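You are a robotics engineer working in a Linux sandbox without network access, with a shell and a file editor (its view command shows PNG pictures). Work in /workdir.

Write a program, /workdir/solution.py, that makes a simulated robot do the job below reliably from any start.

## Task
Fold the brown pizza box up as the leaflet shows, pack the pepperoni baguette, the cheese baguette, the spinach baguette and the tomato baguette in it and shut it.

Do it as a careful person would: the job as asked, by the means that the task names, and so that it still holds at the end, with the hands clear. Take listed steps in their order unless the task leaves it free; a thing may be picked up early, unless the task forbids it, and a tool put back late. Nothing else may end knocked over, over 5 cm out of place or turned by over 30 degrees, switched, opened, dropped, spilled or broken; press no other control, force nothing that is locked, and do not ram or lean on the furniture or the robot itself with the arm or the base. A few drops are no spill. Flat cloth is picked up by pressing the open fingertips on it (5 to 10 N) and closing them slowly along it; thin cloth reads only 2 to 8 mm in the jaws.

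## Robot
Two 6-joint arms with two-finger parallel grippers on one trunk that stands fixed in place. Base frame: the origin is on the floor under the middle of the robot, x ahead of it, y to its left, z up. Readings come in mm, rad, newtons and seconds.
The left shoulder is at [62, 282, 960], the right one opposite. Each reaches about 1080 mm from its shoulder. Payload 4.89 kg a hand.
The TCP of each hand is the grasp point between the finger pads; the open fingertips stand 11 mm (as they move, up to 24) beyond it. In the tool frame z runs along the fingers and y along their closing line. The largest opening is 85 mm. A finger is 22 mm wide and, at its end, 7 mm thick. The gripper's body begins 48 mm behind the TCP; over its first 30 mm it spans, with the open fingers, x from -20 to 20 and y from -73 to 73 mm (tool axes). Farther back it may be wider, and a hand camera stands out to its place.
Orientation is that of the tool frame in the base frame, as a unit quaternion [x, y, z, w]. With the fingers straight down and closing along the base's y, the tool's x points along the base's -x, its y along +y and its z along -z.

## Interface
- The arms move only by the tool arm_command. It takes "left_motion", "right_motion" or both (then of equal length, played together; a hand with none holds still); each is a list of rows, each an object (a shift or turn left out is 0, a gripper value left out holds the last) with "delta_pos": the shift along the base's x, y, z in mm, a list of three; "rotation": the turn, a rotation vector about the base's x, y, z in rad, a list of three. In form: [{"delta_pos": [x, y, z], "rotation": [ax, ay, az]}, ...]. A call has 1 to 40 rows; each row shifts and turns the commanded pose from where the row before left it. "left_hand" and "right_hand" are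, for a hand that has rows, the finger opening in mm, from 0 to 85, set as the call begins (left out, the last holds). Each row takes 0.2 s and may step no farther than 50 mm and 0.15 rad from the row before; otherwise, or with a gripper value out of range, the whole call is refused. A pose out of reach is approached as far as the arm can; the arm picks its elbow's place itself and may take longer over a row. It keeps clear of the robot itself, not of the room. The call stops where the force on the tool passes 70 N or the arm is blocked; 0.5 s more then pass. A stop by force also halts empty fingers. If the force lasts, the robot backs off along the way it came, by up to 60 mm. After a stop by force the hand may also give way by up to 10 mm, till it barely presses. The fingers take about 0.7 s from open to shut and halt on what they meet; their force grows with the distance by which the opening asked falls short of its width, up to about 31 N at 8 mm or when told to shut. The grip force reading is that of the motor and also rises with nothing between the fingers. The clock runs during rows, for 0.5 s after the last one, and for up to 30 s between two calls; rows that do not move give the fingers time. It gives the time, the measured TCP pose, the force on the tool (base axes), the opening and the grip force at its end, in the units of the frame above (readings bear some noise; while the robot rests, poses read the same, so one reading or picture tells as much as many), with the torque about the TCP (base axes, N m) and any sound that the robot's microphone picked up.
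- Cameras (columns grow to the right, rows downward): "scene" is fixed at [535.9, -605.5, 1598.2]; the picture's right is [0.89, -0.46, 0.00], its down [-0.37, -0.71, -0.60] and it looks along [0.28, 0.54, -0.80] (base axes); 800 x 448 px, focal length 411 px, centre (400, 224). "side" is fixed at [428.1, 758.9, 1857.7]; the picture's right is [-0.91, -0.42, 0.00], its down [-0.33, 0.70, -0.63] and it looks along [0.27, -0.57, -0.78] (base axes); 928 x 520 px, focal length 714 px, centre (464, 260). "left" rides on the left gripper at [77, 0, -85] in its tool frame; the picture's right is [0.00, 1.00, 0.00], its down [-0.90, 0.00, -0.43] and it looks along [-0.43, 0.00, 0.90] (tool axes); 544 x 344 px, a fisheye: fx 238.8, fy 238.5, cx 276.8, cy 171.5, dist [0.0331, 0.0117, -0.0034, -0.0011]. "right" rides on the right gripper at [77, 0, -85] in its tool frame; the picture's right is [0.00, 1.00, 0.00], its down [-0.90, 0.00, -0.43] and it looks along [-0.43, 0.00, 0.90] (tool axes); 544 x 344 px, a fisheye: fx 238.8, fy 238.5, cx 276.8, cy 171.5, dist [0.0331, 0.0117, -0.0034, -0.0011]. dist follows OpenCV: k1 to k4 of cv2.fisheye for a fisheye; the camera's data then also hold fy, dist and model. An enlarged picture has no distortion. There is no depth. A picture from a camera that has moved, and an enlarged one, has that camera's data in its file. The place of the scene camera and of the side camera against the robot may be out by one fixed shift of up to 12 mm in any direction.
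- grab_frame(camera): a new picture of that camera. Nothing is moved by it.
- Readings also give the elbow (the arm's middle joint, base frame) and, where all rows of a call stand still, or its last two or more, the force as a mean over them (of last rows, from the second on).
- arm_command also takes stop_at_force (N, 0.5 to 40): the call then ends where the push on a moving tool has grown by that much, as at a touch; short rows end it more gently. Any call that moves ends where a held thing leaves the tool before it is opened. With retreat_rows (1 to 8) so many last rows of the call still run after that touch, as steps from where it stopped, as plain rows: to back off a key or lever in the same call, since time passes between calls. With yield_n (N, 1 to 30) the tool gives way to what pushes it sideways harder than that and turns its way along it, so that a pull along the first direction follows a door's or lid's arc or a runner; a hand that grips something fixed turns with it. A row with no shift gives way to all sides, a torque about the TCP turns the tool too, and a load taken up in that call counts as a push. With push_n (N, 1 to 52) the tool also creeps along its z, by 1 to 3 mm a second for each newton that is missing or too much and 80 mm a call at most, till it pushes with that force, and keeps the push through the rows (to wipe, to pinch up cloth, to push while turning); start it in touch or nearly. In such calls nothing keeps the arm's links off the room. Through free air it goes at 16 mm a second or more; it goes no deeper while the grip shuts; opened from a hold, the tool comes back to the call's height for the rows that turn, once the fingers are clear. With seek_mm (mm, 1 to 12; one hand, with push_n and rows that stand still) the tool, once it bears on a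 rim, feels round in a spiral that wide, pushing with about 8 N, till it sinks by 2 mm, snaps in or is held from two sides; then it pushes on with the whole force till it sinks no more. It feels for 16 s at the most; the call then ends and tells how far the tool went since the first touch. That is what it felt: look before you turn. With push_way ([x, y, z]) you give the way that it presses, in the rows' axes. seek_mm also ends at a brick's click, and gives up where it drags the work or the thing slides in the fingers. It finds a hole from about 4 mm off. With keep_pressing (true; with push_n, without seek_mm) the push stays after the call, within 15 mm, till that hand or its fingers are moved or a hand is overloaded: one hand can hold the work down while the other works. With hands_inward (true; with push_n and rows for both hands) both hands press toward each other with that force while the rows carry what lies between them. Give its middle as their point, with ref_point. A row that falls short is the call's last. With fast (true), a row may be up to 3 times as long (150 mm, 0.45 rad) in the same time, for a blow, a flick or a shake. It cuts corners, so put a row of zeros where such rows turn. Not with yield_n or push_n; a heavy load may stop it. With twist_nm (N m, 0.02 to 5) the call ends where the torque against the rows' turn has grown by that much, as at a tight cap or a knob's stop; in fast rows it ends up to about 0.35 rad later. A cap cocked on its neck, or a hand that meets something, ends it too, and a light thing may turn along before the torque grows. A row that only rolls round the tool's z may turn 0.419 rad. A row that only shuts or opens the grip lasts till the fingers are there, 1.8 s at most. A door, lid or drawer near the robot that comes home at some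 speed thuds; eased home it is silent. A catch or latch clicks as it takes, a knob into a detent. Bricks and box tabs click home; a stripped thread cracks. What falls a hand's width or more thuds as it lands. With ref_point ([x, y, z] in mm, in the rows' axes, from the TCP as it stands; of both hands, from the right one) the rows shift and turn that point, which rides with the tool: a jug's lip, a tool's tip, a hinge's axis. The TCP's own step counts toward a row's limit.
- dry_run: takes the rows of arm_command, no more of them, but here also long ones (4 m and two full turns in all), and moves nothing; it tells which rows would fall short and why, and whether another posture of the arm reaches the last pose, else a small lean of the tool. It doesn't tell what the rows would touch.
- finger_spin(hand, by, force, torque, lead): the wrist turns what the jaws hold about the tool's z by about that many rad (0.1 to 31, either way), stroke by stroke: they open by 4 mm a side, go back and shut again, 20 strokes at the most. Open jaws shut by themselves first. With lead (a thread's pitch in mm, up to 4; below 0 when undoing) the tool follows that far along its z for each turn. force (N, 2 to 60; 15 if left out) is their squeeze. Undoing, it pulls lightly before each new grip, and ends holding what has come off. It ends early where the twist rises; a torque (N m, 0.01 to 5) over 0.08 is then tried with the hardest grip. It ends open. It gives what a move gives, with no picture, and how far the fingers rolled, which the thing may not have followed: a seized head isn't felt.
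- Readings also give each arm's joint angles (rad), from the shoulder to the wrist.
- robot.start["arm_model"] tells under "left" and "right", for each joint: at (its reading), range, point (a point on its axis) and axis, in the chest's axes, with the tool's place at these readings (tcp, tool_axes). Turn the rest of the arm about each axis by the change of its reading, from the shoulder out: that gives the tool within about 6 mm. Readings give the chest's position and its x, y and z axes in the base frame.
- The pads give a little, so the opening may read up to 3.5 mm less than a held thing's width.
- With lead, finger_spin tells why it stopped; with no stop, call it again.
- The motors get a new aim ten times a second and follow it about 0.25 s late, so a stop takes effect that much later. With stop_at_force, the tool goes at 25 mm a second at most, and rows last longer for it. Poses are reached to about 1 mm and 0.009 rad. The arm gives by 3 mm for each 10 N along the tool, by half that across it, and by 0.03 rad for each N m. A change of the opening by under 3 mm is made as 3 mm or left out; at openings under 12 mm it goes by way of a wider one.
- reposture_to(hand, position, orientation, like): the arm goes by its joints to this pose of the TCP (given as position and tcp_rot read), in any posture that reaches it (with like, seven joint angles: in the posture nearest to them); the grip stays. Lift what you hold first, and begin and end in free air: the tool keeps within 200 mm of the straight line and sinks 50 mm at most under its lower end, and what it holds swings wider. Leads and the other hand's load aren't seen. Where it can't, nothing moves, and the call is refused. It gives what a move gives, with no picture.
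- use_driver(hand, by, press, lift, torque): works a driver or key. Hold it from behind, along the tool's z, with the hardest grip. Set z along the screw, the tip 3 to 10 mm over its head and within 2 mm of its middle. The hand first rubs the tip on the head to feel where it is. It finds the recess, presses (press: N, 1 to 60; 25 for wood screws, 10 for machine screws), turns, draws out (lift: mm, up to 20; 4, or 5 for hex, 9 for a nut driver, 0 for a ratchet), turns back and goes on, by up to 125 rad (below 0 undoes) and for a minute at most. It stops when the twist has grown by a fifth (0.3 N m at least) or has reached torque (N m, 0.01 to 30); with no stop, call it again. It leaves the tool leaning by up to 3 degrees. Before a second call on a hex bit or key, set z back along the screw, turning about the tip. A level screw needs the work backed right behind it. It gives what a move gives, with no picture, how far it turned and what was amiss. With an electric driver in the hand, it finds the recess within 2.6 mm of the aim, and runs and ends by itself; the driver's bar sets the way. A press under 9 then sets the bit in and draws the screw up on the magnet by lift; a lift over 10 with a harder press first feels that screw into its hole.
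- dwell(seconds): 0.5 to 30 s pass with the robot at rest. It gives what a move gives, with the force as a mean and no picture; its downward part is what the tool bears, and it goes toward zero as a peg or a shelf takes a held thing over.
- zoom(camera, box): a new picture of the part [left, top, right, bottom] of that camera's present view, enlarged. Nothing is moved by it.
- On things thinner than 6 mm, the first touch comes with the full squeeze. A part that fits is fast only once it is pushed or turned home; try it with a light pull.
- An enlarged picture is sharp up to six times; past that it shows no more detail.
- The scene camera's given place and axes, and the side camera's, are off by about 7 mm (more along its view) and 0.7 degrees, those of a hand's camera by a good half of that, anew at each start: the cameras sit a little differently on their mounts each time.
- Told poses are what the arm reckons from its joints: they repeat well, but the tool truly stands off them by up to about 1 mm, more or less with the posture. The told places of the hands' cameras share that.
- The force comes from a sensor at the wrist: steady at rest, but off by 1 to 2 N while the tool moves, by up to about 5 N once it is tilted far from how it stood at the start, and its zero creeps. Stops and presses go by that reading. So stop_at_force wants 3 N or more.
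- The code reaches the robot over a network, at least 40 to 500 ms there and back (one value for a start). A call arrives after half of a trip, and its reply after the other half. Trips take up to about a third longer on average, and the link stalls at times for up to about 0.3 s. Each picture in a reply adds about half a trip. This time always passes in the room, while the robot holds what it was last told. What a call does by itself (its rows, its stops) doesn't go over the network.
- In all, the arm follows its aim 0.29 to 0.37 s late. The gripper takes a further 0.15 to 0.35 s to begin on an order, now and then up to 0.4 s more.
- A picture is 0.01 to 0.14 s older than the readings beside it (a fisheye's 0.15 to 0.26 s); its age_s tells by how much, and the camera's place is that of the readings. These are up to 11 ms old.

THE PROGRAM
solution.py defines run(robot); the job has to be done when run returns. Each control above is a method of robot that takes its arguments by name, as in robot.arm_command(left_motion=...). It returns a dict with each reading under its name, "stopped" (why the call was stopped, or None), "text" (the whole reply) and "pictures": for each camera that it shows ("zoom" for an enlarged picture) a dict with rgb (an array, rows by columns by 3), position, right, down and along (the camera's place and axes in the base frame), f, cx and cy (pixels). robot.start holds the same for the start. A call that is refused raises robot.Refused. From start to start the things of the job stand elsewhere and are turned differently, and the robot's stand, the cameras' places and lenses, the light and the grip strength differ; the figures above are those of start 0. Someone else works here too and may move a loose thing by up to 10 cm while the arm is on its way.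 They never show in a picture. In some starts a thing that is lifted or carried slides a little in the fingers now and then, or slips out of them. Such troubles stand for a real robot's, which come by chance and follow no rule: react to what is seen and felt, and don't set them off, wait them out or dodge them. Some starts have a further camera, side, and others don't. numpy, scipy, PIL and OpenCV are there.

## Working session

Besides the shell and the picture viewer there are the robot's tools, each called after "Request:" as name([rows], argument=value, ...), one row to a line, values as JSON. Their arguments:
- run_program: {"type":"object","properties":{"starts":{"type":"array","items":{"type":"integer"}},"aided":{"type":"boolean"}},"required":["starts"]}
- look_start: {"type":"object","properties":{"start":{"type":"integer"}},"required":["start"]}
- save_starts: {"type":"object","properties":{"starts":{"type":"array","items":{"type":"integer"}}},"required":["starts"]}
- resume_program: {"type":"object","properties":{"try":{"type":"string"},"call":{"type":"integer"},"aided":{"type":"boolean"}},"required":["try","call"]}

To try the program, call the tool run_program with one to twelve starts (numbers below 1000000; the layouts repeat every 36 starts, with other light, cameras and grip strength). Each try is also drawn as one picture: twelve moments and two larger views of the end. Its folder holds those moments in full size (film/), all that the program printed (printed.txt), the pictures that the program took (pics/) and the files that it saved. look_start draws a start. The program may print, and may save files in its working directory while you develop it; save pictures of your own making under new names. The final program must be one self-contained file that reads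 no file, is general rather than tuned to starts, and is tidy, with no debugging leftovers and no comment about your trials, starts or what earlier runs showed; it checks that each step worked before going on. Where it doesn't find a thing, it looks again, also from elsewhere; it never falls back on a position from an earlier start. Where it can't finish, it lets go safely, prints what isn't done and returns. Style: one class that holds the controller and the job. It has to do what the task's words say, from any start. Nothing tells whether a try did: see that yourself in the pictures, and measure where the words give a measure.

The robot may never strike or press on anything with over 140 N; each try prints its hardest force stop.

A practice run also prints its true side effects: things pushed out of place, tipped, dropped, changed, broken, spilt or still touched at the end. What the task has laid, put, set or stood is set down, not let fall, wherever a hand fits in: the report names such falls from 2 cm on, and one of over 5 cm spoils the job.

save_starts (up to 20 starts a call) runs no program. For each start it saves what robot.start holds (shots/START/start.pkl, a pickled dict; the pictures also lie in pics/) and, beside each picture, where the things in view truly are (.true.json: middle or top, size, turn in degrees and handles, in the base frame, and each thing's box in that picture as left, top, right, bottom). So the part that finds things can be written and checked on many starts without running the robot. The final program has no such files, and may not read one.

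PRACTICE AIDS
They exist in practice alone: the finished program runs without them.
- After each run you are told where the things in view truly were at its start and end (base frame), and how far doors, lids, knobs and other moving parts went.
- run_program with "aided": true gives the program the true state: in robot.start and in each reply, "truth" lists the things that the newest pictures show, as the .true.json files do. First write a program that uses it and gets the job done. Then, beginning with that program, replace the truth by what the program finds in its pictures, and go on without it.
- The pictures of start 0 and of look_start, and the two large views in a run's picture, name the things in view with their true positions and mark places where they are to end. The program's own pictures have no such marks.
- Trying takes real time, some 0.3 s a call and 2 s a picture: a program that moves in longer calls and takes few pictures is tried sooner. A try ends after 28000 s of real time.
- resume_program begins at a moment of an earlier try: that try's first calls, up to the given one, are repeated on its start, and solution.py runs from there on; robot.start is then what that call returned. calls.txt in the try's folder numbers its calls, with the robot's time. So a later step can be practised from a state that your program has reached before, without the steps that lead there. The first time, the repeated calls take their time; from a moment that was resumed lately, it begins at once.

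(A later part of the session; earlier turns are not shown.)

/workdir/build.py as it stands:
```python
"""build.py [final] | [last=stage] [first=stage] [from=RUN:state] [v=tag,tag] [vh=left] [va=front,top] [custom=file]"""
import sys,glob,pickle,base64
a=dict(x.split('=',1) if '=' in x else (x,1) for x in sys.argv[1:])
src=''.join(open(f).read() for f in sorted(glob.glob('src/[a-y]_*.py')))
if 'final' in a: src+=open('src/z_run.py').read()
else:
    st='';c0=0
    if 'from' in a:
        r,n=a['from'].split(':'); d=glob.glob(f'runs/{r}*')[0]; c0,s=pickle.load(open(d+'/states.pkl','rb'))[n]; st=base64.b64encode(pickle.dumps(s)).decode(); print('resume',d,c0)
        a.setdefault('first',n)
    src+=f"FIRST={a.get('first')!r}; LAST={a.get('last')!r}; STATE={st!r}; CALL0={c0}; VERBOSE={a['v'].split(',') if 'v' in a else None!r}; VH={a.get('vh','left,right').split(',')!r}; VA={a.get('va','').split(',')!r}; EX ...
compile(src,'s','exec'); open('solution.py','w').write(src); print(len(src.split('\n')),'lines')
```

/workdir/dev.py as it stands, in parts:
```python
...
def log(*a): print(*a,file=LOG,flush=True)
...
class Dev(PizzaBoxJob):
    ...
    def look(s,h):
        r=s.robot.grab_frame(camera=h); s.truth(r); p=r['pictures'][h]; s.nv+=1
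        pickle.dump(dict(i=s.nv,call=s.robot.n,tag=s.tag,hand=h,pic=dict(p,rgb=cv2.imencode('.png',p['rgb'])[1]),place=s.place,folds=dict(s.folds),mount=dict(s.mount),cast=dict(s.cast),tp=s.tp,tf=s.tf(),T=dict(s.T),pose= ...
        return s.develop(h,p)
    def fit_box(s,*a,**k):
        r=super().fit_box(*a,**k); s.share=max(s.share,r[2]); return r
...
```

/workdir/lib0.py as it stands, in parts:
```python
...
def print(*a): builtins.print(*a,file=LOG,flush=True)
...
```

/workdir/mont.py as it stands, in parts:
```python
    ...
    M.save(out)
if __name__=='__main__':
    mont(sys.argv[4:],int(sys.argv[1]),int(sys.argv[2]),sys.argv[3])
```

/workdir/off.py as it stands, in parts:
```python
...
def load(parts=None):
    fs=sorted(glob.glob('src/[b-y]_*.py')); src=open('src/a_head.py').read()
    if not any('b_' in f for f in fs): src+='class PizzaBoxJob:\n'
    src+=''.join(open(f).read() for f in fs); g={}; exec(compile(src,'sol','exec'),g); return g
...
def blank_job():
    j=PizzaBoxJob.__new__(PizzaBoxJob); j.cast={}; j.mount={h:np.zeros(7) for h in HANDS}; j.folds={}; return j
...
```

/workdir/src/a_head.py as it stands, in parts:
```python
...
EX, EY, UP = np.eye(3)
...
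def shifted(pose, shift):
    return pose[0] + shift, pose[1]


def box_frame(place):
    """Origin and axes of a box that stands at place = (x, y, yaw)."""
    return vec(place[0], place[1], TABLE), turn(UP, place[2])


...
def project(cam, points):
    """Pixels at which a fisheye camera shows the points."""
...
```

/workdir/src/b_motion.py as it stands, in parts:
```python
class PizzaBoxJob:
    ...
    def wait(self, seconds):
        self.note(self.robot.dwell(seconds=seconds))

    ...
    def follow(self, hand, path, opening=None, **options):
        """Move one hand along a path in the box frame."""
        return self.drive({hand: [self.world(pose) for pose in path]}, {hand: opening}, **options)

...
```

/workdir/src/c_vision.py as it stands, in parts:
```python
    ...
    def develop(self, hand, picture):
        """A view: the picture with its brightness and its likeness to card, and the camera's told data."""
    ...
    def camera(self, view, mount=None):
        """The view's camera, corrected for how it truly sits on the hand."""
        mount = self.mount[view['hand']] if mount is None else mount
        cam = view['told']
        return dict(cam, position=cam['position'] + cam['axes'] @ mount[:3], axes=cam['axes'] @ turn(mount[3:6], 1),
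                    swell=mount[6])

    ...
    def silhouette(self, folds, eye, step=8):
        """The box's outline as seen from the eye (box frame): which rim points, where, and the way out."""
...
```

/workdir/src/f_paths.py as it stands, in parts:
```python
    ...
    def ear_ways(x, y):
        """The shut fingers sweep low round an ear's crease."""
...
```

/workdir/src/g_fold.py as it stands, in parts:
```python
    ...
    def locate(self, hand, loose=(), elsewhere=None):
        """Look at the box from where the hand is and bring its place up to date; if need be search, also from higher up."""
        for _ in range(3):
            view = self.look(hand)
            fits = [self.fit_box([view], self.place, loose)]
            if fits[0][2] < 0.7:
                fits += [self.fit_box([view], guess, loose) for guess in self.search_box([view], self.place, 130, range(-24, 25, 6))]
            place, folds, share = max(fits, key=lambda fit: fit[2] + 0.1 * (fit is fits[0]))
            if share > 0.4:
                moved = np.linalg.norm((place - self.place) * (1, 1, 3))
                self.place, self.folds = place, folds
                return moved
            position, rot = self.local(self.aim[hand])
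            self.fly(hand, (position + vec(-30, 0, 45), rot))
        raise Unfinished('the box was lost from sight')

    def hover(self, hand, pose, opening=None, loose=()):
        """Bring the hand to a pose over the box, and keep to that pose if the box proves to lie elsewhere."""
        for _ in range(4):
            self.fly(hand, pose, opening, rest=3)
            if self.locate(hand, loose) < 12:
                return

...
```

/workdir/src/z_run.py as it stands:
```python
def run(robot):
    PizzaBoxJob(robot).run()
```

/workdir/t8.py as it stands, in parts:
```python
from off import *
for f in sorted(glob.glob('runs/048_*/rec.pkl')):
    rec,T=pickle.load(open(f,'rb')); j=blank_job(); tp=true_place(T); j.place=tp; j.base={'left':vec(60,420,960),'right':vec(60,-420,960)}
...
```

Request:
run_program(starts=[27,34], aided=true)

```text
start 27: the program ran to its end; ended at 105 s after 53 calls; force stops 0; side effects: none; picture: runs/049_start27/film.png
truly, at the start (base frame, mm): brown pizza box middle [818.0, -234.0, 741.0], turned -167.0 degrees; pepperoni baguette middle [643.0, 242.0, 757.0], turned -178.0 degrees; brown pizza box inside top [818.0, -236.0, 743.0], turned -167.0 degrees; cheese baguette middle [643.0, 162.0, 757.0], turned 177.0 degrees; spinach baguette middle [643.0, 82.0, 757.0], turned -179.0 degrees; tomato baguette middle [642.0, 2.0, 757.0], turned 179.0 degrees; baguette board middle [643.0, 122.0, 744.0], turned 180.0 degrees; brown pizza box right back ear middle [701.0, -376.0, 741.0], turned to 0.0 degrees (shut 90.0, open 0.0); brown pizza box right side middle [676.0, -266.0, 741.0], turned to 0.0 degrees (shut 90.0, open 0.0); brown pizza box right lid wing middle [736.0, -483.0, 741.0], turned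 to 0.0 degrees (shut 90.0, open 0.0); brown pizza box back wall middle [843.0, -345.0, 741.0], turned to -0.0 degrees (shut 90.0, open 0.0); brown pizza box right front ear middle [651.0, -157.0, 741.0], turned to -0.0 degrees (shut 90.0, open 0.0); brown pizza box lid middle [867.0, -450.0, 741.0], turned to -0.0 degrees (shut 90.0, open 0.0); brown pizza box front wall middle [793.0, -124.0, 741.0], turned to -0.0 degrees (shut 90.0, open 0.0); brown pizza box wall top middle [787.0, -95.0, 741.0], turned to -0.0 degrees (shut 90.0, open 0.0); brown pizza box inner wall middle [780.0, -66.0, 741.0], turned to -0.0 degrees (shut 90.0, open 0.0)
truly, at the end (base frame, mm): brown pizza box middle [789.0, -242.0, 742.0], turned -165.0 degrees; pepperoni baguette middle [643.0, 242.0, 757.0], turned -178.0 degrees; brown pizza box inside top [790.0, -244.0, 743.0], turned -165.0 degrees; cheese baguette middle [643.0, 162.0, 757.0], turned 177.0 degrees; spinach baguette middle [643.0, 82.0, 757.0], turned -179.0 degrees; tomato baguette middle [642.0, 2.0, 757.0], turned 179.0 degrees; brown pizza box front wall middle [760.0, -133.0, 741.0], turned to -0.0 degrees (shut 90.0, open 0.0); brown pizza box wall top middle [753.0, -104.0, 741.0], turned to 0.0 degrees (shut 90.0, open 0.0); brown pizza box right front ear middle [620.0, -171.0, 742.0], turned to -0.0 degrees (shut 90.0, open 0.0); brown pizza box right side middle [649.0, -279.0, 742.0], turned to 0.1 degrees (shut 90.0, open 0.0); brown pizza box inner wall middle [745.0, -75.0, 741.0], turned to -0.0 degrees (shut 90.0, open 0.0); brown pizza box back wall middle [818.0, -352.0, 742.0], turned to 0.0 degrees (shut 90.0, open 0.0); brown pizza box left front ear middle [901.0, -96.0, 742.0], turned to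 0.0 degrees (shut 90.0, open 0.0); brown pizza box left side middle [930.0, -205.0, 742.0], turned to 0.0 degrees (shut 90.0, open 0.0); brown pizza box right back ear middle [678.0, -388.0, 742.0], turned to 0.0 degrees (shut 90.0, open 0.0); brown pizza box left back ear middle [959.0, -314.0, 742.0], turned to 0.0 degrees (shut 90.0, open 0.0)
truly, parts that move: brown pizza box right back ear turns from 90 (shut) to 0 (open) degrees: 0 at the start, 0 to 0.1 on the way, 0 at the end; brown pizza box right side turns from 90 (shut) to 0 (open) degrees: 0 at the start, 0 to 0.1 on the way, 0.1 at the end; brown pizza box right lid wing turns from 90 (shut) to 0 (open) degrees: 0 at the start, 0 to 0 on the way, -0 at the end; brown pizza box back wall turns from 90 (shut) to 0 (open) degrees: -0 at the start, -0 to -0 on the way, 0 at the end; brown pizza box right front ear turns from 90 (shut) to 0 (open) degrees: -0 at the start, -0 to -0 on the way, -0 at the end; brown pizza box lid turns from 90 (shut) to 0 (open) degrees: -0 at the start, -0 to -0 on the way, -0 at the end; brown pizza box front wall turns from 90 (shut) to 0 (open) degrees: -0 at the start, -0 to -0 on the way, -0 at the end; brown pizza box wall top turns from 90 (shut) to 0 (open) degrees: -0 at the start, -0 to -0 on the way, 0 at the end
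Stopped: the left hand fell short of its aim. Not done: measuring the blank, folding the tray.

start 34: the program ran to its end; ended at 578 s after 273 calls; force stops 0; side effects: none; picture: runs/049_start34/film.png
truly, at the start (base frame, mm): brown pizza box middle [806.0, -251.0, 741.0], turned 179.0 degrees; pepperoni baguette middle [1076.0, 172.0, 757.0], turned 113.0 degrees; brown pizza box inside top [806.0, -253.0, 743.0], turned 179.0 degrees; cheese baguette middle [1002.0, 143.0, 757.0], turned 108.0 degrees; spinach baguette middle [927.0, 115.0, 757.0], turned 112.0 degrees; tomato baguette middle [852.0, 87.0, 757.0], turned 110.0 degrees; brown pizza box right side middle [661.0, -249.0, 741.0], turned to 0.0 degrees (shut 90.0, open 0.0); brown pizza box right front ear middle [663.0, -136.0, 741.0], turned to -0.0 degrees (shut 90.0, open 0.0); brown pizza box right back ear middle [659.0, -361.0, 741.0], turned to 0.0 degrees (shut 90.0, open 0.0); brown pizza box front wall middle [808.0, -138.0, 741.0], turned to -0.0 degrees (shut 90.0, open 0.0); brown pizza box wall top middle [809.0, -108.0, 741.0], turned to -0.0 degrees (shut 90.0, open 0.0); brown pizza box right lid wing middle [667.0, -474.0, 741.0], turned to 0.0 degrees (shut 90.0, open 0.0)
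truly, at the end (base frame, mm): brown pizza box middle [772.0, -226.0, 742.0], turned -180.0 degrees; pepperoni baguette middle [1076.0, 172.0, 757.0], turned 113.0 degrees; brown pizza box inside top [772.0, -228.0, 743.0], turned -180.0 degrees; cheese baguette middle [1002.0, 143.0, 757.0], turned 108.0 degrees; spinach baguette middle [927.0, 115.0, 757.0], turned 112.0 degrees; tomato baguette middle [852.0, 87.0, 757.0], turned 110.0 degrees; brown pizza box inner wall middle [771.0, -110.0, 806.0], turned to 3.9 degrees (shut 90.0, open 0.0); brown pizza box wall top middle [771.0, -100.0, 779.0], turned to 66.8 degrees (shut 90.0, open 0.0); brown pizza box front wall middle [771.0, -119.0, 759.0], turned to 40.0 degrees (shut 90.0, open 0.0); brown pizza box right front ear middle [680.0, -140.0, 769.0], turned to 83.1 degrees (shut 90.0, open 0.0); brown pizza box left front ear middle [861.0, -141.0, 768.0], turned to 87.4 degrees (shut 90.0, open 0.0); brown pizza box back wall middle [773.0, -339.0, 741.0], turned to -0.0 degrees (shut 90.0, open 0.0); brown pizza box right back ear middle [655.0, -339.0, 768.0], turned to 3.3 degrees (shut 90.0, open 0.0); brown pizza box right side middle [652.0, -227.0, 768.0], turned to 87.2 degrees (shut 90.0, open 0.0); brown pizza box left side middle [891.0, -225.0, 768.0], turned to 90.9 degrees (shut 90.0, open 0.0); brown pizza box left back ear middle [899.0, -336.0, 768.0], turned to -14.4 degrees (shut 90.0, open 0.0)
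truly, parts that move: brown pizza box right side turns from 90 (shut) to 0 (open) degrees: 0 at the start, 0 to 147.6 on the way, 87.2 at the end; brown pizza box right front ear turns from 90 (shut) to 0 (open) degrees: -0 at the start, -31.3 to 133.8 on the way, 83.1 at the end; brown pizza box right back ear turns from 90 (shut) to 0 (open) degrees: 0 at the start, -31.2 to 9.9 on the way, 3.3 at the end; brown pizza box front wall turns from 90 (shut) to 0 (open) degrees: -0 at the start, -0 to 78.8 on the way, 40 at the end; brown pizza box wall top turns from 90 (shut) to 0 (open) degrees: -0 at the start, -0 to 113.1 on the way, 66.8 at the end; brown pizza box right lid wing turns from 90 (shut) to 0 (open) degrees: 0 at the start, 0 to 0.4 on the way, 0.4 at the end; brown pizza box inner wall turns from 90 (shut) to 0 (open) degrees: -0 at the start, -1 to 15.9 on the way, 3.9 at the end; brown pizza box back wall turns from 90 (shut) to 0 (open) degrees: -0 at the start, -3.5 to 0.1 on the way, -0 at the end
Stopped: the inner wall is not locked. Not done: folding the tray.
```

```bash
cd /workdir
for r in runs/049*; do echo $r; cut -c1-200 $r/log.txt; done
```

```text
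runs/049_start27
0 survey done t=18 [ 816.1 -240.2   12.2] err [-1.9 -5.8 -0.6] 
   loc v9 slide_blank sh=0.61 mv=2 err=[-0.6 -6.4 -0.2]
  plan [ 817.4 -240.8   12.6]->[ 757.4 -260.8   37.6] v=118 [35, 34, 35, 35, 35, 26, 35, 31] 0.6s
    20 stopped in row 3 (right hand): the held thing left the tool; the commanded pose is now the
   loc v10 slide_blank sh=0.71 mv=78 err=[ 1.8 -4.5 -0.1]
   loc v11 slide_blank sh=0.63 mv=3 err=[-0.1 -6.5 -0. ]
  plan [ 789.9 -249.5   14.6]->[ 769.9 -249.5   29.6] v=135 [34, 34, 35, 35, 35, 35, 35, 19] 0.6s
    30 stopped in row 2 (right hand): the held thing left the tool; the commanded pose is now the
   loc v12 slide_blank sh=0.65 mv=50 err=[ 0.8 -5.6 -0.2]
   loc v13 slide_blank sh=0.60 mv=2 err=[-0.3 -6.8 -0.1]
  plan [ 789.7 -249.4   14.7]->[ 769.7 -249.4   29.7] v=135 [34, 34, 35, 35, 35, 35, 35, 19] 0.7s
    40 stopped in row 2 (right hand): the held thing left the tool; the commanded pose is now the
12 slide_blank done t=73 [ 769.7 -249.4   29.7] err [-19.5  -7.2  14.8] 
   loc v14 calibrate_hands sh=0.80 mv=50 err=[ 1.6 -4.1 -0.3]
end 53 
runs/049_start34
0 survey done t=14 [ 811.3 -250.3   -0.7] err [5.  0.9 0.3] 
   loc v9 slide_blank sh=0.82 mv=3 err=[2.7 2.  0.1]
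  plan [ 808.9 -249.2   -0.8]->[ 728.9 -249.2    4.2] v=146 [34, 34, 35, 35, 35, 35, 35, 35] 0.9s
    20 stopped in row 3 (right hand): the held thing left the tool; the commanded pose is now the
   loc v10 slide_blank sh=0.83 mv=14 err=[2.4 2.  0.2]
   loc v11 slide_blank sh=0.84 mv=0 err=[2.8 2.  0.1]
  plan [ 741.6 -249.     1.6]->[ 741.6 -249.     1.6] v=158 [30, 33, 35, 35, 35, 35, 35, 27] 0.8s
12 slide_blank done t=36 [ 741.6 -249.     1.6] err [2.8 2.  0.1] 
   loc v12 calibrate_hands sh=0.80 mv=2 err=[ 2.6 -0.4 -0. ]
   loc v16 calibrate_hands sh=0.81 mv=5 err=[1.5 3.8 0.6]
25 calibrate_hands done t=77 [ 737.7 -250.7    1.3] err [-1.1  0.3 -0.2] 
 50 fold_side-1 ok  edge[ 4.4  0.  -2. ] pre=4.6 v22:92/87 
   loc v23 fold_side sh=0.93 mv=4 err=[-1.8  2.3 -0.6]
 66 fold_side1 ok  edge[0.9 0.  0.7] pre=3.9 v24:96/86 
   loc v25 fold_ear sh=0.85 mv=3 err=[ 0.7  2.8 -0.9]
 80 fold_earri1-1 ok  v26:80/-14 
   loc v27 fold_ear sh=0.48 mv=28 err=[ 1.8 28.3 -0.4]
   loc v28 fold_ear sh=0.59 mv=11 err=[ 0.6 17.9 -0.8]
 88 fold_earri-1-1 ok  v29:80/4 
    100 stopped in row 3 (left hand): the held thing left the tool; the commanded pose is now the 
   loc v30 fold_ear sh=0.61 mv=40 err=[-0.9  4.9 -0.5]
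   loc v31 fold_ear sh=0.60 mv=1 err=[-1.8  4.7 -0.5]
   loc v32 fold_ear sh=0.82 mv=5 err=[-0.4  0.  -0. ]
 109 fold_earle-11 ok  v33:80/78 
 117 fold_earle11 ok  v35:80/77 
   loc v36 raise_front sh=0.69 mv=2 err=[-1.1 -0.5 -0.1]
 125 raise_front ok  edge[ 0.  -0.9  1.1] pre=5.1 v37:42/35,43 
    155 stopped in row 3 (left hand): the held thing left the tool; the commanded pose is now the 
    164 stopped in row 3 (left hand): the held thing left the tool; the commanded pose is now the 
    168 stopped in row 4 (left hand): the held thing left the tool; the commanded pose is now the 
    169 stopped in row 3 (left hand): the held thing left the tool; the commanded pose is now the 
    171 stopped in row 3 (left hand): the held thing left the tool; the commanded pose is now the 
    175 stopped in row 4 (left hand): the held thing left the tool; the commanded pose is now the 
 139 lock_front FAIL  s-=87 s+=91 e-+=83 e++=87 e--=3 e+-=-14 front=40 top=66 inner=1
    202 stopped in row 3 (left hand): the held thing left the tool; the commanded pose is now the 
    204 stopped in row 4 (left hand): the held thing left the tool; the commanded pose is now the 
    206 stopped in row 3 (left hand): the held thing left the tool; the commanded pose is now the 
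    208 stopped in row 3 (left hand): the held thing left the tool; the commanded pose is now the 
    211 stopped in row 4 (left hand): the held thing left the tool; the commanded pose is now the 
 184 lock_front FAIL  s-=87 s+=91 e-+=83 e++=87 e--=3 e+-=-14 front=40 top=67 inner=1
    240 stopped in row 1 (left hand): the held thing left the tool; the commanded pose is now the 
    246 stopped in row 3 (left hand): the held thing left the tool; the commanded pose is now the 
    249 stopped in row 4 (left hand): the held thing left the tool; the commanded pose is now the 
    251 stopped in row 3 (left hand): the held thing left the tool; the commanded pose is now the 
 228 lock_front FAIL  s-=87 s+=91 e-+=83 e++=87 e--=3 e+-=-14 front=40 top=67 inner=4
    272 stopped in row 3 (right hand): the held thing left the tool; the commanded pose is now the
end 273 s-=87 s+=91 e-+=83 e++=87 e--=3 e+-=-14 front=40 top=67 inner=4
```

```bash
cd /workdir && cat > rv.py <<'E'
"""rv.py run cols width v1 v2 ... : views with believed (red) and true (green) outlines"""
from off import *
import cv2
def records(run):
    f=open(glob.glob(f'runs/{run}*')[0]+'/rec.pkl','rb'); out={}
    while True:
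        try: r=pickle.load(f)
        except EOFError: return out
        r['pic']['rgb']=cv2.imdecode(r['pic']['rgb'],1); out[r['i']]=r
def job_of(r):
    j=blank_job(); j.mount=dict(r['mount']); j.cast=dict(r['cast']); j.place=r['place']; j.folds=dict(r['folds']); return j,j.develop(r['hand'],r['pic'])
def draw(im,j,v,place,folds,col):
    cam=j.camera(v); o,B=box_frame(place); _,p,_=j.silhouette(folds,(cam['position']-o)@B)
    for q in project(cam,o+p@B.T): cv2.circle(im,(int(q[0]),int(q[1])),1,col,-1)
if __name__=='__main__':
    R=records(sys.argv[1]); cols,w=int(sys.argv[2]),int(sys.argv[3]); tiles=[]
    for a in sys.argv[4:]:
        r=R[int(a.rstrip('c'))]; j,v=job_of(r); im=r['pic']['rgb'][:,:,::-1].copy()
        if a.endswith('c'): im=cv2.cvtColor((np.nan_to_num(np.clip(v['card'],0,1),nan=0.3)*255).astype(np.uint8),cv2.COLOR_GRAY2BGR)
        if r['place'] is not None: draw(im,j,v,r['place'],r['folds'],(0,0,255))
        if r['tp'] is not None: draw(im,j,v,r['tp'],r['tf'],(0,255,0))
        cv2.putText(im,f"v{a} {r['tag']}",(4,18),0,0.6,(0,255,255),2); tiles.append(cv2.resize(im,(w,w*344//544),interpolation=cv2.INTER_AREA))
    while len(tiles)%cols: tiles.append(tiles[0]*0)
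    cv2.imwrite('v/a.png',np.vstack([np.hstack(tiles[i:i+cols]) for i in range(0,len(tiles),cols)]))
E
python rv.py 049_start34 3 520 22 24 25 26 27 29 30 33 37; python - <<'E'
import sys; sys.path.insert(0,'/workdir')
from rv import *
R=records('049_start34')
for i in range(19,38): print(i,R[i]['call'],R[i]['tag'],R[i]['tp'],end=' | ')
for run in ('049_start34','049_start27'):
    S=pickle.load(open(f'runs/{run}/states.pkl','rb'))['end'][1]; ob=S['obstacles']; e=S['edge']; print('\n',len(ob),e,S['mount'])
    v=ob@e[0]-e[1]; t=ob@np.cross(UP,e[0]); print('v',np.percentile(v,[0,5,50,95,100]),'t',np.percentile(t,[0,5,50,95,100]),'z',np.percentile(ob[:,2]-740,[0,5,50,95,100]))
E
```

```text
19 44 calibrate_hands [ 738.8  -251.      1.51] | 20 47 fold_tray [ 738.8  -251.      1.51] | 21 52 fold_side [ 738.8  -251.      1.51] | 22 66 fold_side [ 742.   -250.8     1.95] | 23 68 fold_side [ 742.   -250.8     1.95] | 24 80 fold_side [ 741.6  -250.8     1.84] | 25 82 fold_ear [ 741.6  -250.8     1.84] | 26 88 fold_ear [ 735.   -258.4    -5.13] | 27 90 fold_ear [ 735.   -258.     -5.29] | 28 92 fold_ear [ 735.2  -258.     -5.31] | 29 98 fold_ear [ 775.   -223.     -0.54] | 30 104 fold_ear [ 768.08 -225.38   -0.2 ] | 31 106 fold_ear [ 768.2  -225.4    -0.27] | 32 111 fold_ear [ 768.8  -225.4    -0.27] | 33 117 fold_ear [ 769.   -225.4    -0.16] | 34 119 fold_ear [ 769.   -225.4    -0.16] | 35 125 fold_ear [ 769.2  -225.6    -0.27] | 36 127 raise_front [ 769.2  -225.6    -0.27] | 37 139 raise_front [ 770.8  -226.6    -0.27] | 
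 215 (array([1., 0., 0.]), np.float64(583.2538489688009)) {'left': array([-4.29, -2.73, -4.43,  0.12, -0.19,  0.57, -0.11]), 'right': array([ 1.37, -0.35,  2.04,  0.62, -0.29,  0.17, -0.67])}
v [439.85 458.48 514.61 572.01 581.05] t [-459.88 -414.39 -199.75  -60.36  -40.94] z [ 68.11  83.52 156.6  251.75 263.27]

 86 (array([0.7 , 0.71, 0.  ]), np.float64(226.720275168226)) {'left': array([0., 0., 0., 0., 0., 0., 0.]), 'right': array([0., 0., 0., 0., 0., 0., 0.])}
v [462.05 474.07 508.93 560.24 587.15] t [-1032.85  -973.51  -748.68  -651.09  -634.29] z [ 70.61  81.43 134.69 247.79 267.49]
```

View /workdir/v/a.png

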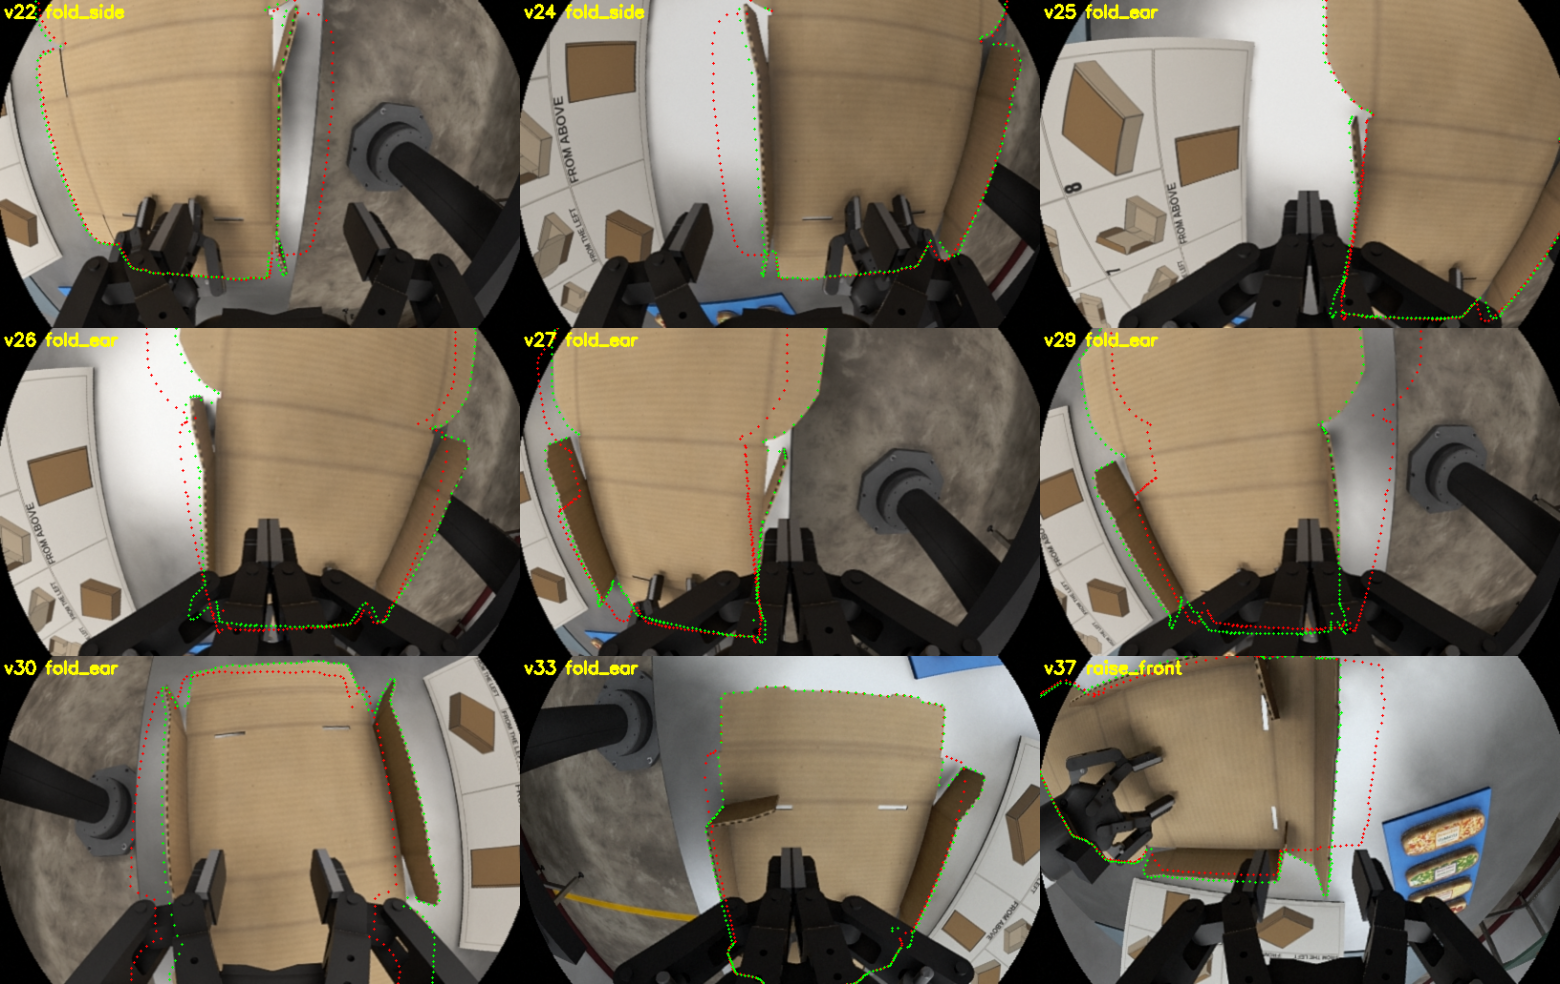

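```bash
cd /workdir && cat > c1.py <<'E'
j.tag='x'; j.look('right'); j.wait(0.5)
path=j.ear_ways(1,-1)[0]
j.hover('right', shifted(path[0], 95 * UP), 0)
for k in range(0,21,2):
    j.follow('right',path[k:k+2]); j.look('right'); log(j.tp,j.reply['left_position'],j.reply['left_ft_torque'])
    if k==8: p=robot.grab_frame(camera='side' if 'side' in robot.start.get('pictures',{}) else 'scene')
E
python build.py from=049_start34:fold_earri1-1 custom=c1.py v=x va=s+,e+-,back
```

```text
resume runs/049_start34 80
1037 lines
```

Request:
resume_program(try="049_start34", call=80, aided=true)

```text
start 34: the program ran to its end; ended at 186 s after 27 calls; force stops 0; side effects: snack box is still touched; snack box left back ear is still touched; picture: runs/050_start34/film.png
truly, at the start (base frame, mm): brown pizza box middle [806.0, -251.0, 741.0], turned 179.0 degrees; pepperoni baguette middle [1076.0, 172.0, 757.0], turned 113.0 degrees; brown pizza box inside top [806.0, -253.0, 743.0], turned 179.0 degrees; cheese baguette middle [1002.0, 143.0, 757.0], turned 108.0 degrees; spinach baguette middle [927.0, 115.0, 757.0], turned 112.0 degrees; tomato baguette middle [852.0, 87.0, 757.0], turned 110.0 degrees; brown pizza box right side middle [661.0, -249.0, 741.0], turned to 0.0 degrees (shut 90.0, open 0.0); brown pizza box right front ear middle [663.0, -136.0, 741.0], turned to -0.0 degrees (shut 90.0, open 0.0); brown pizza box right back ear middle [659.0, -361.0, 741.0], turned to 0.0 degrees (shut 90.0, open 0.0); brown pizza box front wall middle [808.0, -138.0, 741.0], turned to -0.0 degrees (shut 90.0, open 0.0); brown pizza box wall top middle [809.0, -108.0, 741.0], turned to -0.0 degrees (shut 90.0, open 0.0); brown pizza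 box right lid wing middle [667.0, -474.0, 741.0], turned to 0.0 degrees (shut 90.0, open 0.0)
truly, at the end (base frame, mm): brown pizza box middle [742.0, -251.0, 741.0], turned -178.0 degrees; pepperoni baguette middle [1076.0, 172.0, 757.0], turned 113.0 degrees; brown pizza box inside top [742.0, -253.0, 743.0], turned -178.0 degrees; cheese baguette middle [1002.0, 143.0, 757.0], turned 108.0 degrees; spinach baguette middle [927.0, 115.0, 757.0], turned 112.0 degrees; tomato baguette middle [852.0, 87.0, 757.0], turned 110.0 degrees; brown pizza box left back ear middle [843.0, -310.0, 768.0], turned to 136.5 degrees (shut 90.0, open 0.0); brown pizza box front wall middle [738.0, -138.0, 742.0], turned to 0.0 degrees (shut 90.0, open 0.0); brown pizza box left side middle [861.0, -247.0, 768.0], turned to 89.9 degrees (shut 90.0, open 0.0); brown pizza box wall top middle [737.0, -108.0, 742.0], turned to -0.0 degrees (shut 90.0, open 0.0); brown pizza box back wall middle [745.0, -364.0, 741.0], turned to 0.0 degrees (shut 90.0, open 0.0); brown pizza box inner wall middle [736.0, -79.0, 742.0], turned to -0.0 degrees (shut 90.0, open 0.0); brown pizza box right side middle [621.0, -255.0, 768.0], turned to 87.3 degrees (shut 90.0, open 0.0); brown pizza box left front ear middle [862.0, -135.0, 768.0], turned to -10.6 degrees (shut 90.0, open 0.0); brown pizza box right front ear middle [610.0, -144.0, 768.0], turned to -14.4 degrees (shut 90.0, open 0.0); brown pizza box left lid wing middle [884.0, -471.0, 742.0], turned to 0.0 degrees (shut 90.0, open 0.0)
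truly, parts that move: brown pizza box right side turns from 90 (shut) to 0 (open) degrees: 0 at the start, 0 to 147.6 on the way, 87.3 at the end; brown pizza box right front ear turns from 90 (shut) to 0 (open) degrees: -0 at the start, -31.3 to -0 on the way, -14.4 at the end; brown pizza box right back ear turns from 90 (shut) to 0 (open) degrees: 0 at the start, -31.2 to 0.1 on the way, -14.3 at the end; brown pizza box front wall turns from 90 (shut) to 0 (open) degrees: -0 at the start, -0 to 0.1 on the way, 0 at the end; brown pizza box wall top turns from 90 (shut) to 0 (open) degrees: -0 at the start, -0 to -0 on the way, -0 at the end; brown pizza box right lid wing turns from 90 (shut) to 0 (open) degrees: 0 at the start, 0 to 0 on the way, 0 at the end; brown pizza box inner wall turns from 90 (shut) to 0 (open) degrees: -0 at the start, -0 to -0 on the way, -0 at the end; brown pizza box back wall turns from 90 (shut) to 0 (open) degrees: -0 at the start, -0 to -0 on the way, 0 at the end
```

```bash
cd /workdir && cut -c1-200 $(ls -d runs/* | tail -1)/log.txt
```

```text
  . 2 l [-0.3 46.   9. ] F[-3.9  0.8 39.2] o53.5 r [104.6 -19.5 123. ] F[-0.3 -0.7 -1. ] o85.2 s+=86 e+-=-11 back=0
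  . 3 l [-0.3 46.   9. ] F[-4.2  1.1 39.3] o53.5 r [ 157.5 -112.9  108.1] F[-0.8 -0.2  1. ] o0.0 s+=86 e+-=-11 back=0
  . 5 l [-0.3 48.   9. ] F[-3.8  0.4 39.2] o53.5 r [ 153.2 -117.8   13.1] F[-0.5 -0.6  0.1] o0.0 s+=86 e+-=-11 back=0
[ 741.6 -251.     1.8] [738.5, -191.0, 765.0] [0.0, 0.31, 0.04]
  . 7 l [-0.3 48.   9. ] F[-3.2  0.1 38.9] o53.5 r [ 141.8 -126.    13.9] F[0.3 1.1 2.5] o0.0 s+=85 e+-=-2 back=0
[ 741.8 -251.     1.8] [738.5, -191.0, 765.0] [-0.02, 0.36, 0.09]
  . 9 l [-0.3 48.   9. ] F[-3.7  0.5 39.4] o53.5 r [ 128.1 -131.    13.3] F[ 0.5 -1.2  0.1] o0.0 s+=93 e+-=8 back=0
[ 741.8 -251.     1.8] [738.5, -191.0, 765.0] [0.03, 0.32, 0.07]
  . 11 l [-0.2 48.   9. ] F[-3.7  0.5 39.4] o53.5 r [ 114.2 -131.1   13.3] F[ 0.5 -0.4 -0.3] o0.0 s+=93 e+-=26 back=0
[ 741.8 -251.     1.8] [738.6, -191.0, 765.0] [0.01, 0.34, 0.05]
  . 13 l [-0.2 48.   9. ] F[-3.6  0.2 39.4] o53.5 r [ 100.2 -127.1   13. ] F[ 0.2 -2.   0.4] o0.0 s+=93 e+-=43 back=-0
[ 741.8 -251.     1.8] [738.6, -191.0, 765.0] [0.02, 0.34, 0.06]
  . 15 l [-0.2 48.   9. ] F[-3.6  0.4 39.3] o53.5 r [  87.9 -119.1   13.2] F[ 0.8 -2.   0.8] o0.0 s+=92 e+-=58 back=-0
[ 741.8 -251.     1.8] [738.6, -191.0, 765.0] [0.01, 0.31, 0.09]
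  . 17 l [-0.2 48.   9. ] F[-3.6  0.4 39.2] o53.5 r [  79.1 -108.4   13.2] F[-0.1 -1.4  0.5] o0.0 s+=92 e+-=75 back=0
[ 741.8 -251.     1.8] [738.6, -191.0, 765.0] [-0.02, 0.33, 0.09]
  . 19 l [-0.2 48.   9. ] F[-3.5  0.3 39.5] o53.5 r [ 73.6 -95.3  13.2] F[-0.6 -2.1  0.2] o0.0 s+=91 e+-=90 back=0
[ 741.8 -251.     1.8] [738.6, -191.0, 765.0] [0.03, 0.32, 0.05]
  . 21 l [-0.2 48.   9. ] F[-3.4  0.5 39.2] o53.5 r [ 72.  -81.1  13.3] F[-0.9 -2.1  0.2] o0.0 s+=90 e+-=109 back=0
[ 741.8 -251.     1.8] [738.6, -191.0, 765.0] [-0.02, 0.32, 0.09]
  . 23 l [-0.2 48.   9. ] F[-3.4 -0.  39.5] o53.5 r [ 74.9 -67.3  12.9] F[-0.7 -2.   0.7] o0.0 s+=91 e+-=129 back=0
[ 742.  -251.     1.9] [738.6, -191.0, 765.0] [0.05, 0.32, 0.07]
  . 25 l [-0.2 48.   9. ] F[-3.4  0.8 39.3] o53.5 r [ 77.3 -60.5  13.3] F[-1.2 -1.7  1.2] o0.0 s+=90 e+-=137 back=0
[ 742.  -251.     1.9] [738.6, -191.0, 765.0] [-0.04, 0.34, 0.07]
end 106 s-=87 s+=90 e-+=-14 e++=-11 e--=-14 e+-=136
```

```bash
cd /workdir
cat > t9.py <<'E'
from rv import *
R=records(sys.argv[1])
for i in range(int(sys.argv[2]),int(sys.argv[3])+1):
    r=R[i]; j,v=job_of(r); out=[]
    nom={k:(86 if k[0]=='side' else (80 if a>40 else -12)) if k[0] in('side','ear') else a for k,a in r['tf'].items() if abs(a)>5}
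    for folds,loose in ((r['tf'],()),(nom,()),(nom,[k for k in nom])):
        j.folds=dict(folds); p,f,s=j.fit_box([v],r['tp']+[3,3,1],loose); out.append(f'{(p-r["tp"]).round(1)} {s:.2f}')
    print(i,r['tag'],*out,' '.join(f"{f[k]-r['tf'][k]:.0f}" for k in nom))
E
python t9.py 049_start34 19 37; python rv.py 049_start34 3 520 24c 25c 30c
```

```text
19 calibrate_hands [-2.   1.4  0.3] 0.67 [-2.1  1.5  0.3] 0.67 [-2.1  1.5  0.3] 0.67 
20 fold_tray [-0.4 -1.2 -0. ] 0.92 [-0.4 -1.2 -0. ] 0.91 [-0.4 -1.2 -0. ] 0.91 
21 fold_side [-2.2 -0.3 -0.2] 0.92 [-2.2 -0.2 -0.2] 0.92 [-2.2 -0.2 -0.2] 0.92 
22 fold_side [-1.6  0.1 -0.2] 0.95 [-1.6 -0.1 -0.1] 0.95 [-1.7  0.1 -0.1] 0.95 0 0 -0
23 fold_side [-1.3  1.6 -0.3] 0.98 [-1.4  1.5 -0.3] 0.97 [-1.6  1.6 -0.4] 0.97 3 -0 2
24 fold_side [-1.5  0.7 -0.5] 0.96 [-1.8  1.  -0.4] 0.96 [-0.9  1.4 -0.4] 0.94 2 2 -1 -1 2 -0
25 fold_ear [ 0.8  2.7 -1. ] 0.98 [ 0.7  3.3 -1.1] 1.00 [ 0.5  2.2 -0.8] 0.98 2 1 -1 -1 2 -0
26 fold_ear [-2.   0.6 -0.2] 0.96 [ 1.5 -0.2 -0.8] 0.67 [-1.6  0.6 -0.2] 1.00 3 1 2 21 -0 -0
27 fold_ear [-1.5 -0.4 -0.2] 0.99 [-4.1 -0.4  0.4] 0.61 [-1.1 -0.3 -0.3] 0.98 1 2 2 0 -0 0
28 fold_ear [-1.8 -0.2 -0.2] 0.99 [-1.5  0.9 -0.4] 0.69 [-1.3 -0.2 -0.2] 0.97 -3 3 2 -0 1 1
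29 fold_ear [-1.3 -0.4 -0.3] 0.99 [ 1.   0.4 -0.7] 0.70 [-0.8 -0.3 -0.4] 0.96 1 3 2 21 0
30 fold_ear [ 0.3  3.2 -0.6] 0.90 [3.3 4.6 0.1] 0.57 [ 0.9  4.6 -0.3] 0.91 2 2 -1 -3 3
31 fold_ear [-0.4  3.1 -0.5] 0.96 [2.4 4.6 0.3] 0.66 [1.1 4.7 0. ] 0.95 0 3 -1 -7 8
32 fold_ear [-1.4  0.1 -0.2] 0.93 [-1.6 -0.  -0.3] 0.64 [-0.4  0.1 -0.1] 0.98 -10 3 14 -2 -0
33 fold_ear [-1.1  0.2 -0.1] 0.96 [-0.8  0.3 -0.1] 0.73 [-0.9  0.3 -0.1] 0.97 1 3 2 -1 2
34 fold_ear [0.1 0.7 0.1] 0.99 [0.2 0.4 0.1] 0.93 [-0.1  0.7  0. ] 0.99 4 1 2 1 0
35 fold_ear [-1.2  0.4 -0.2] 0.97 [-0.3  0.5  0. ] 0.84 [-1.1  0.7 -0.2] 0.98 3 3 2 3 2
36 raise_front [-0.4 -0.6 -0.1] 0.80 [-0.2 -0.6  0. ] 0.80 [-0.9 -0.5 -0. ] 0.92 2 4 2 3 0
37 raise_front [-2.3 -1.3  0.2] 0.89 [-3.  -2.   0.2] 0.95 [-1.1  0.2 -0.1] 1.00 2 5 2 -6 -1 -2 5
```

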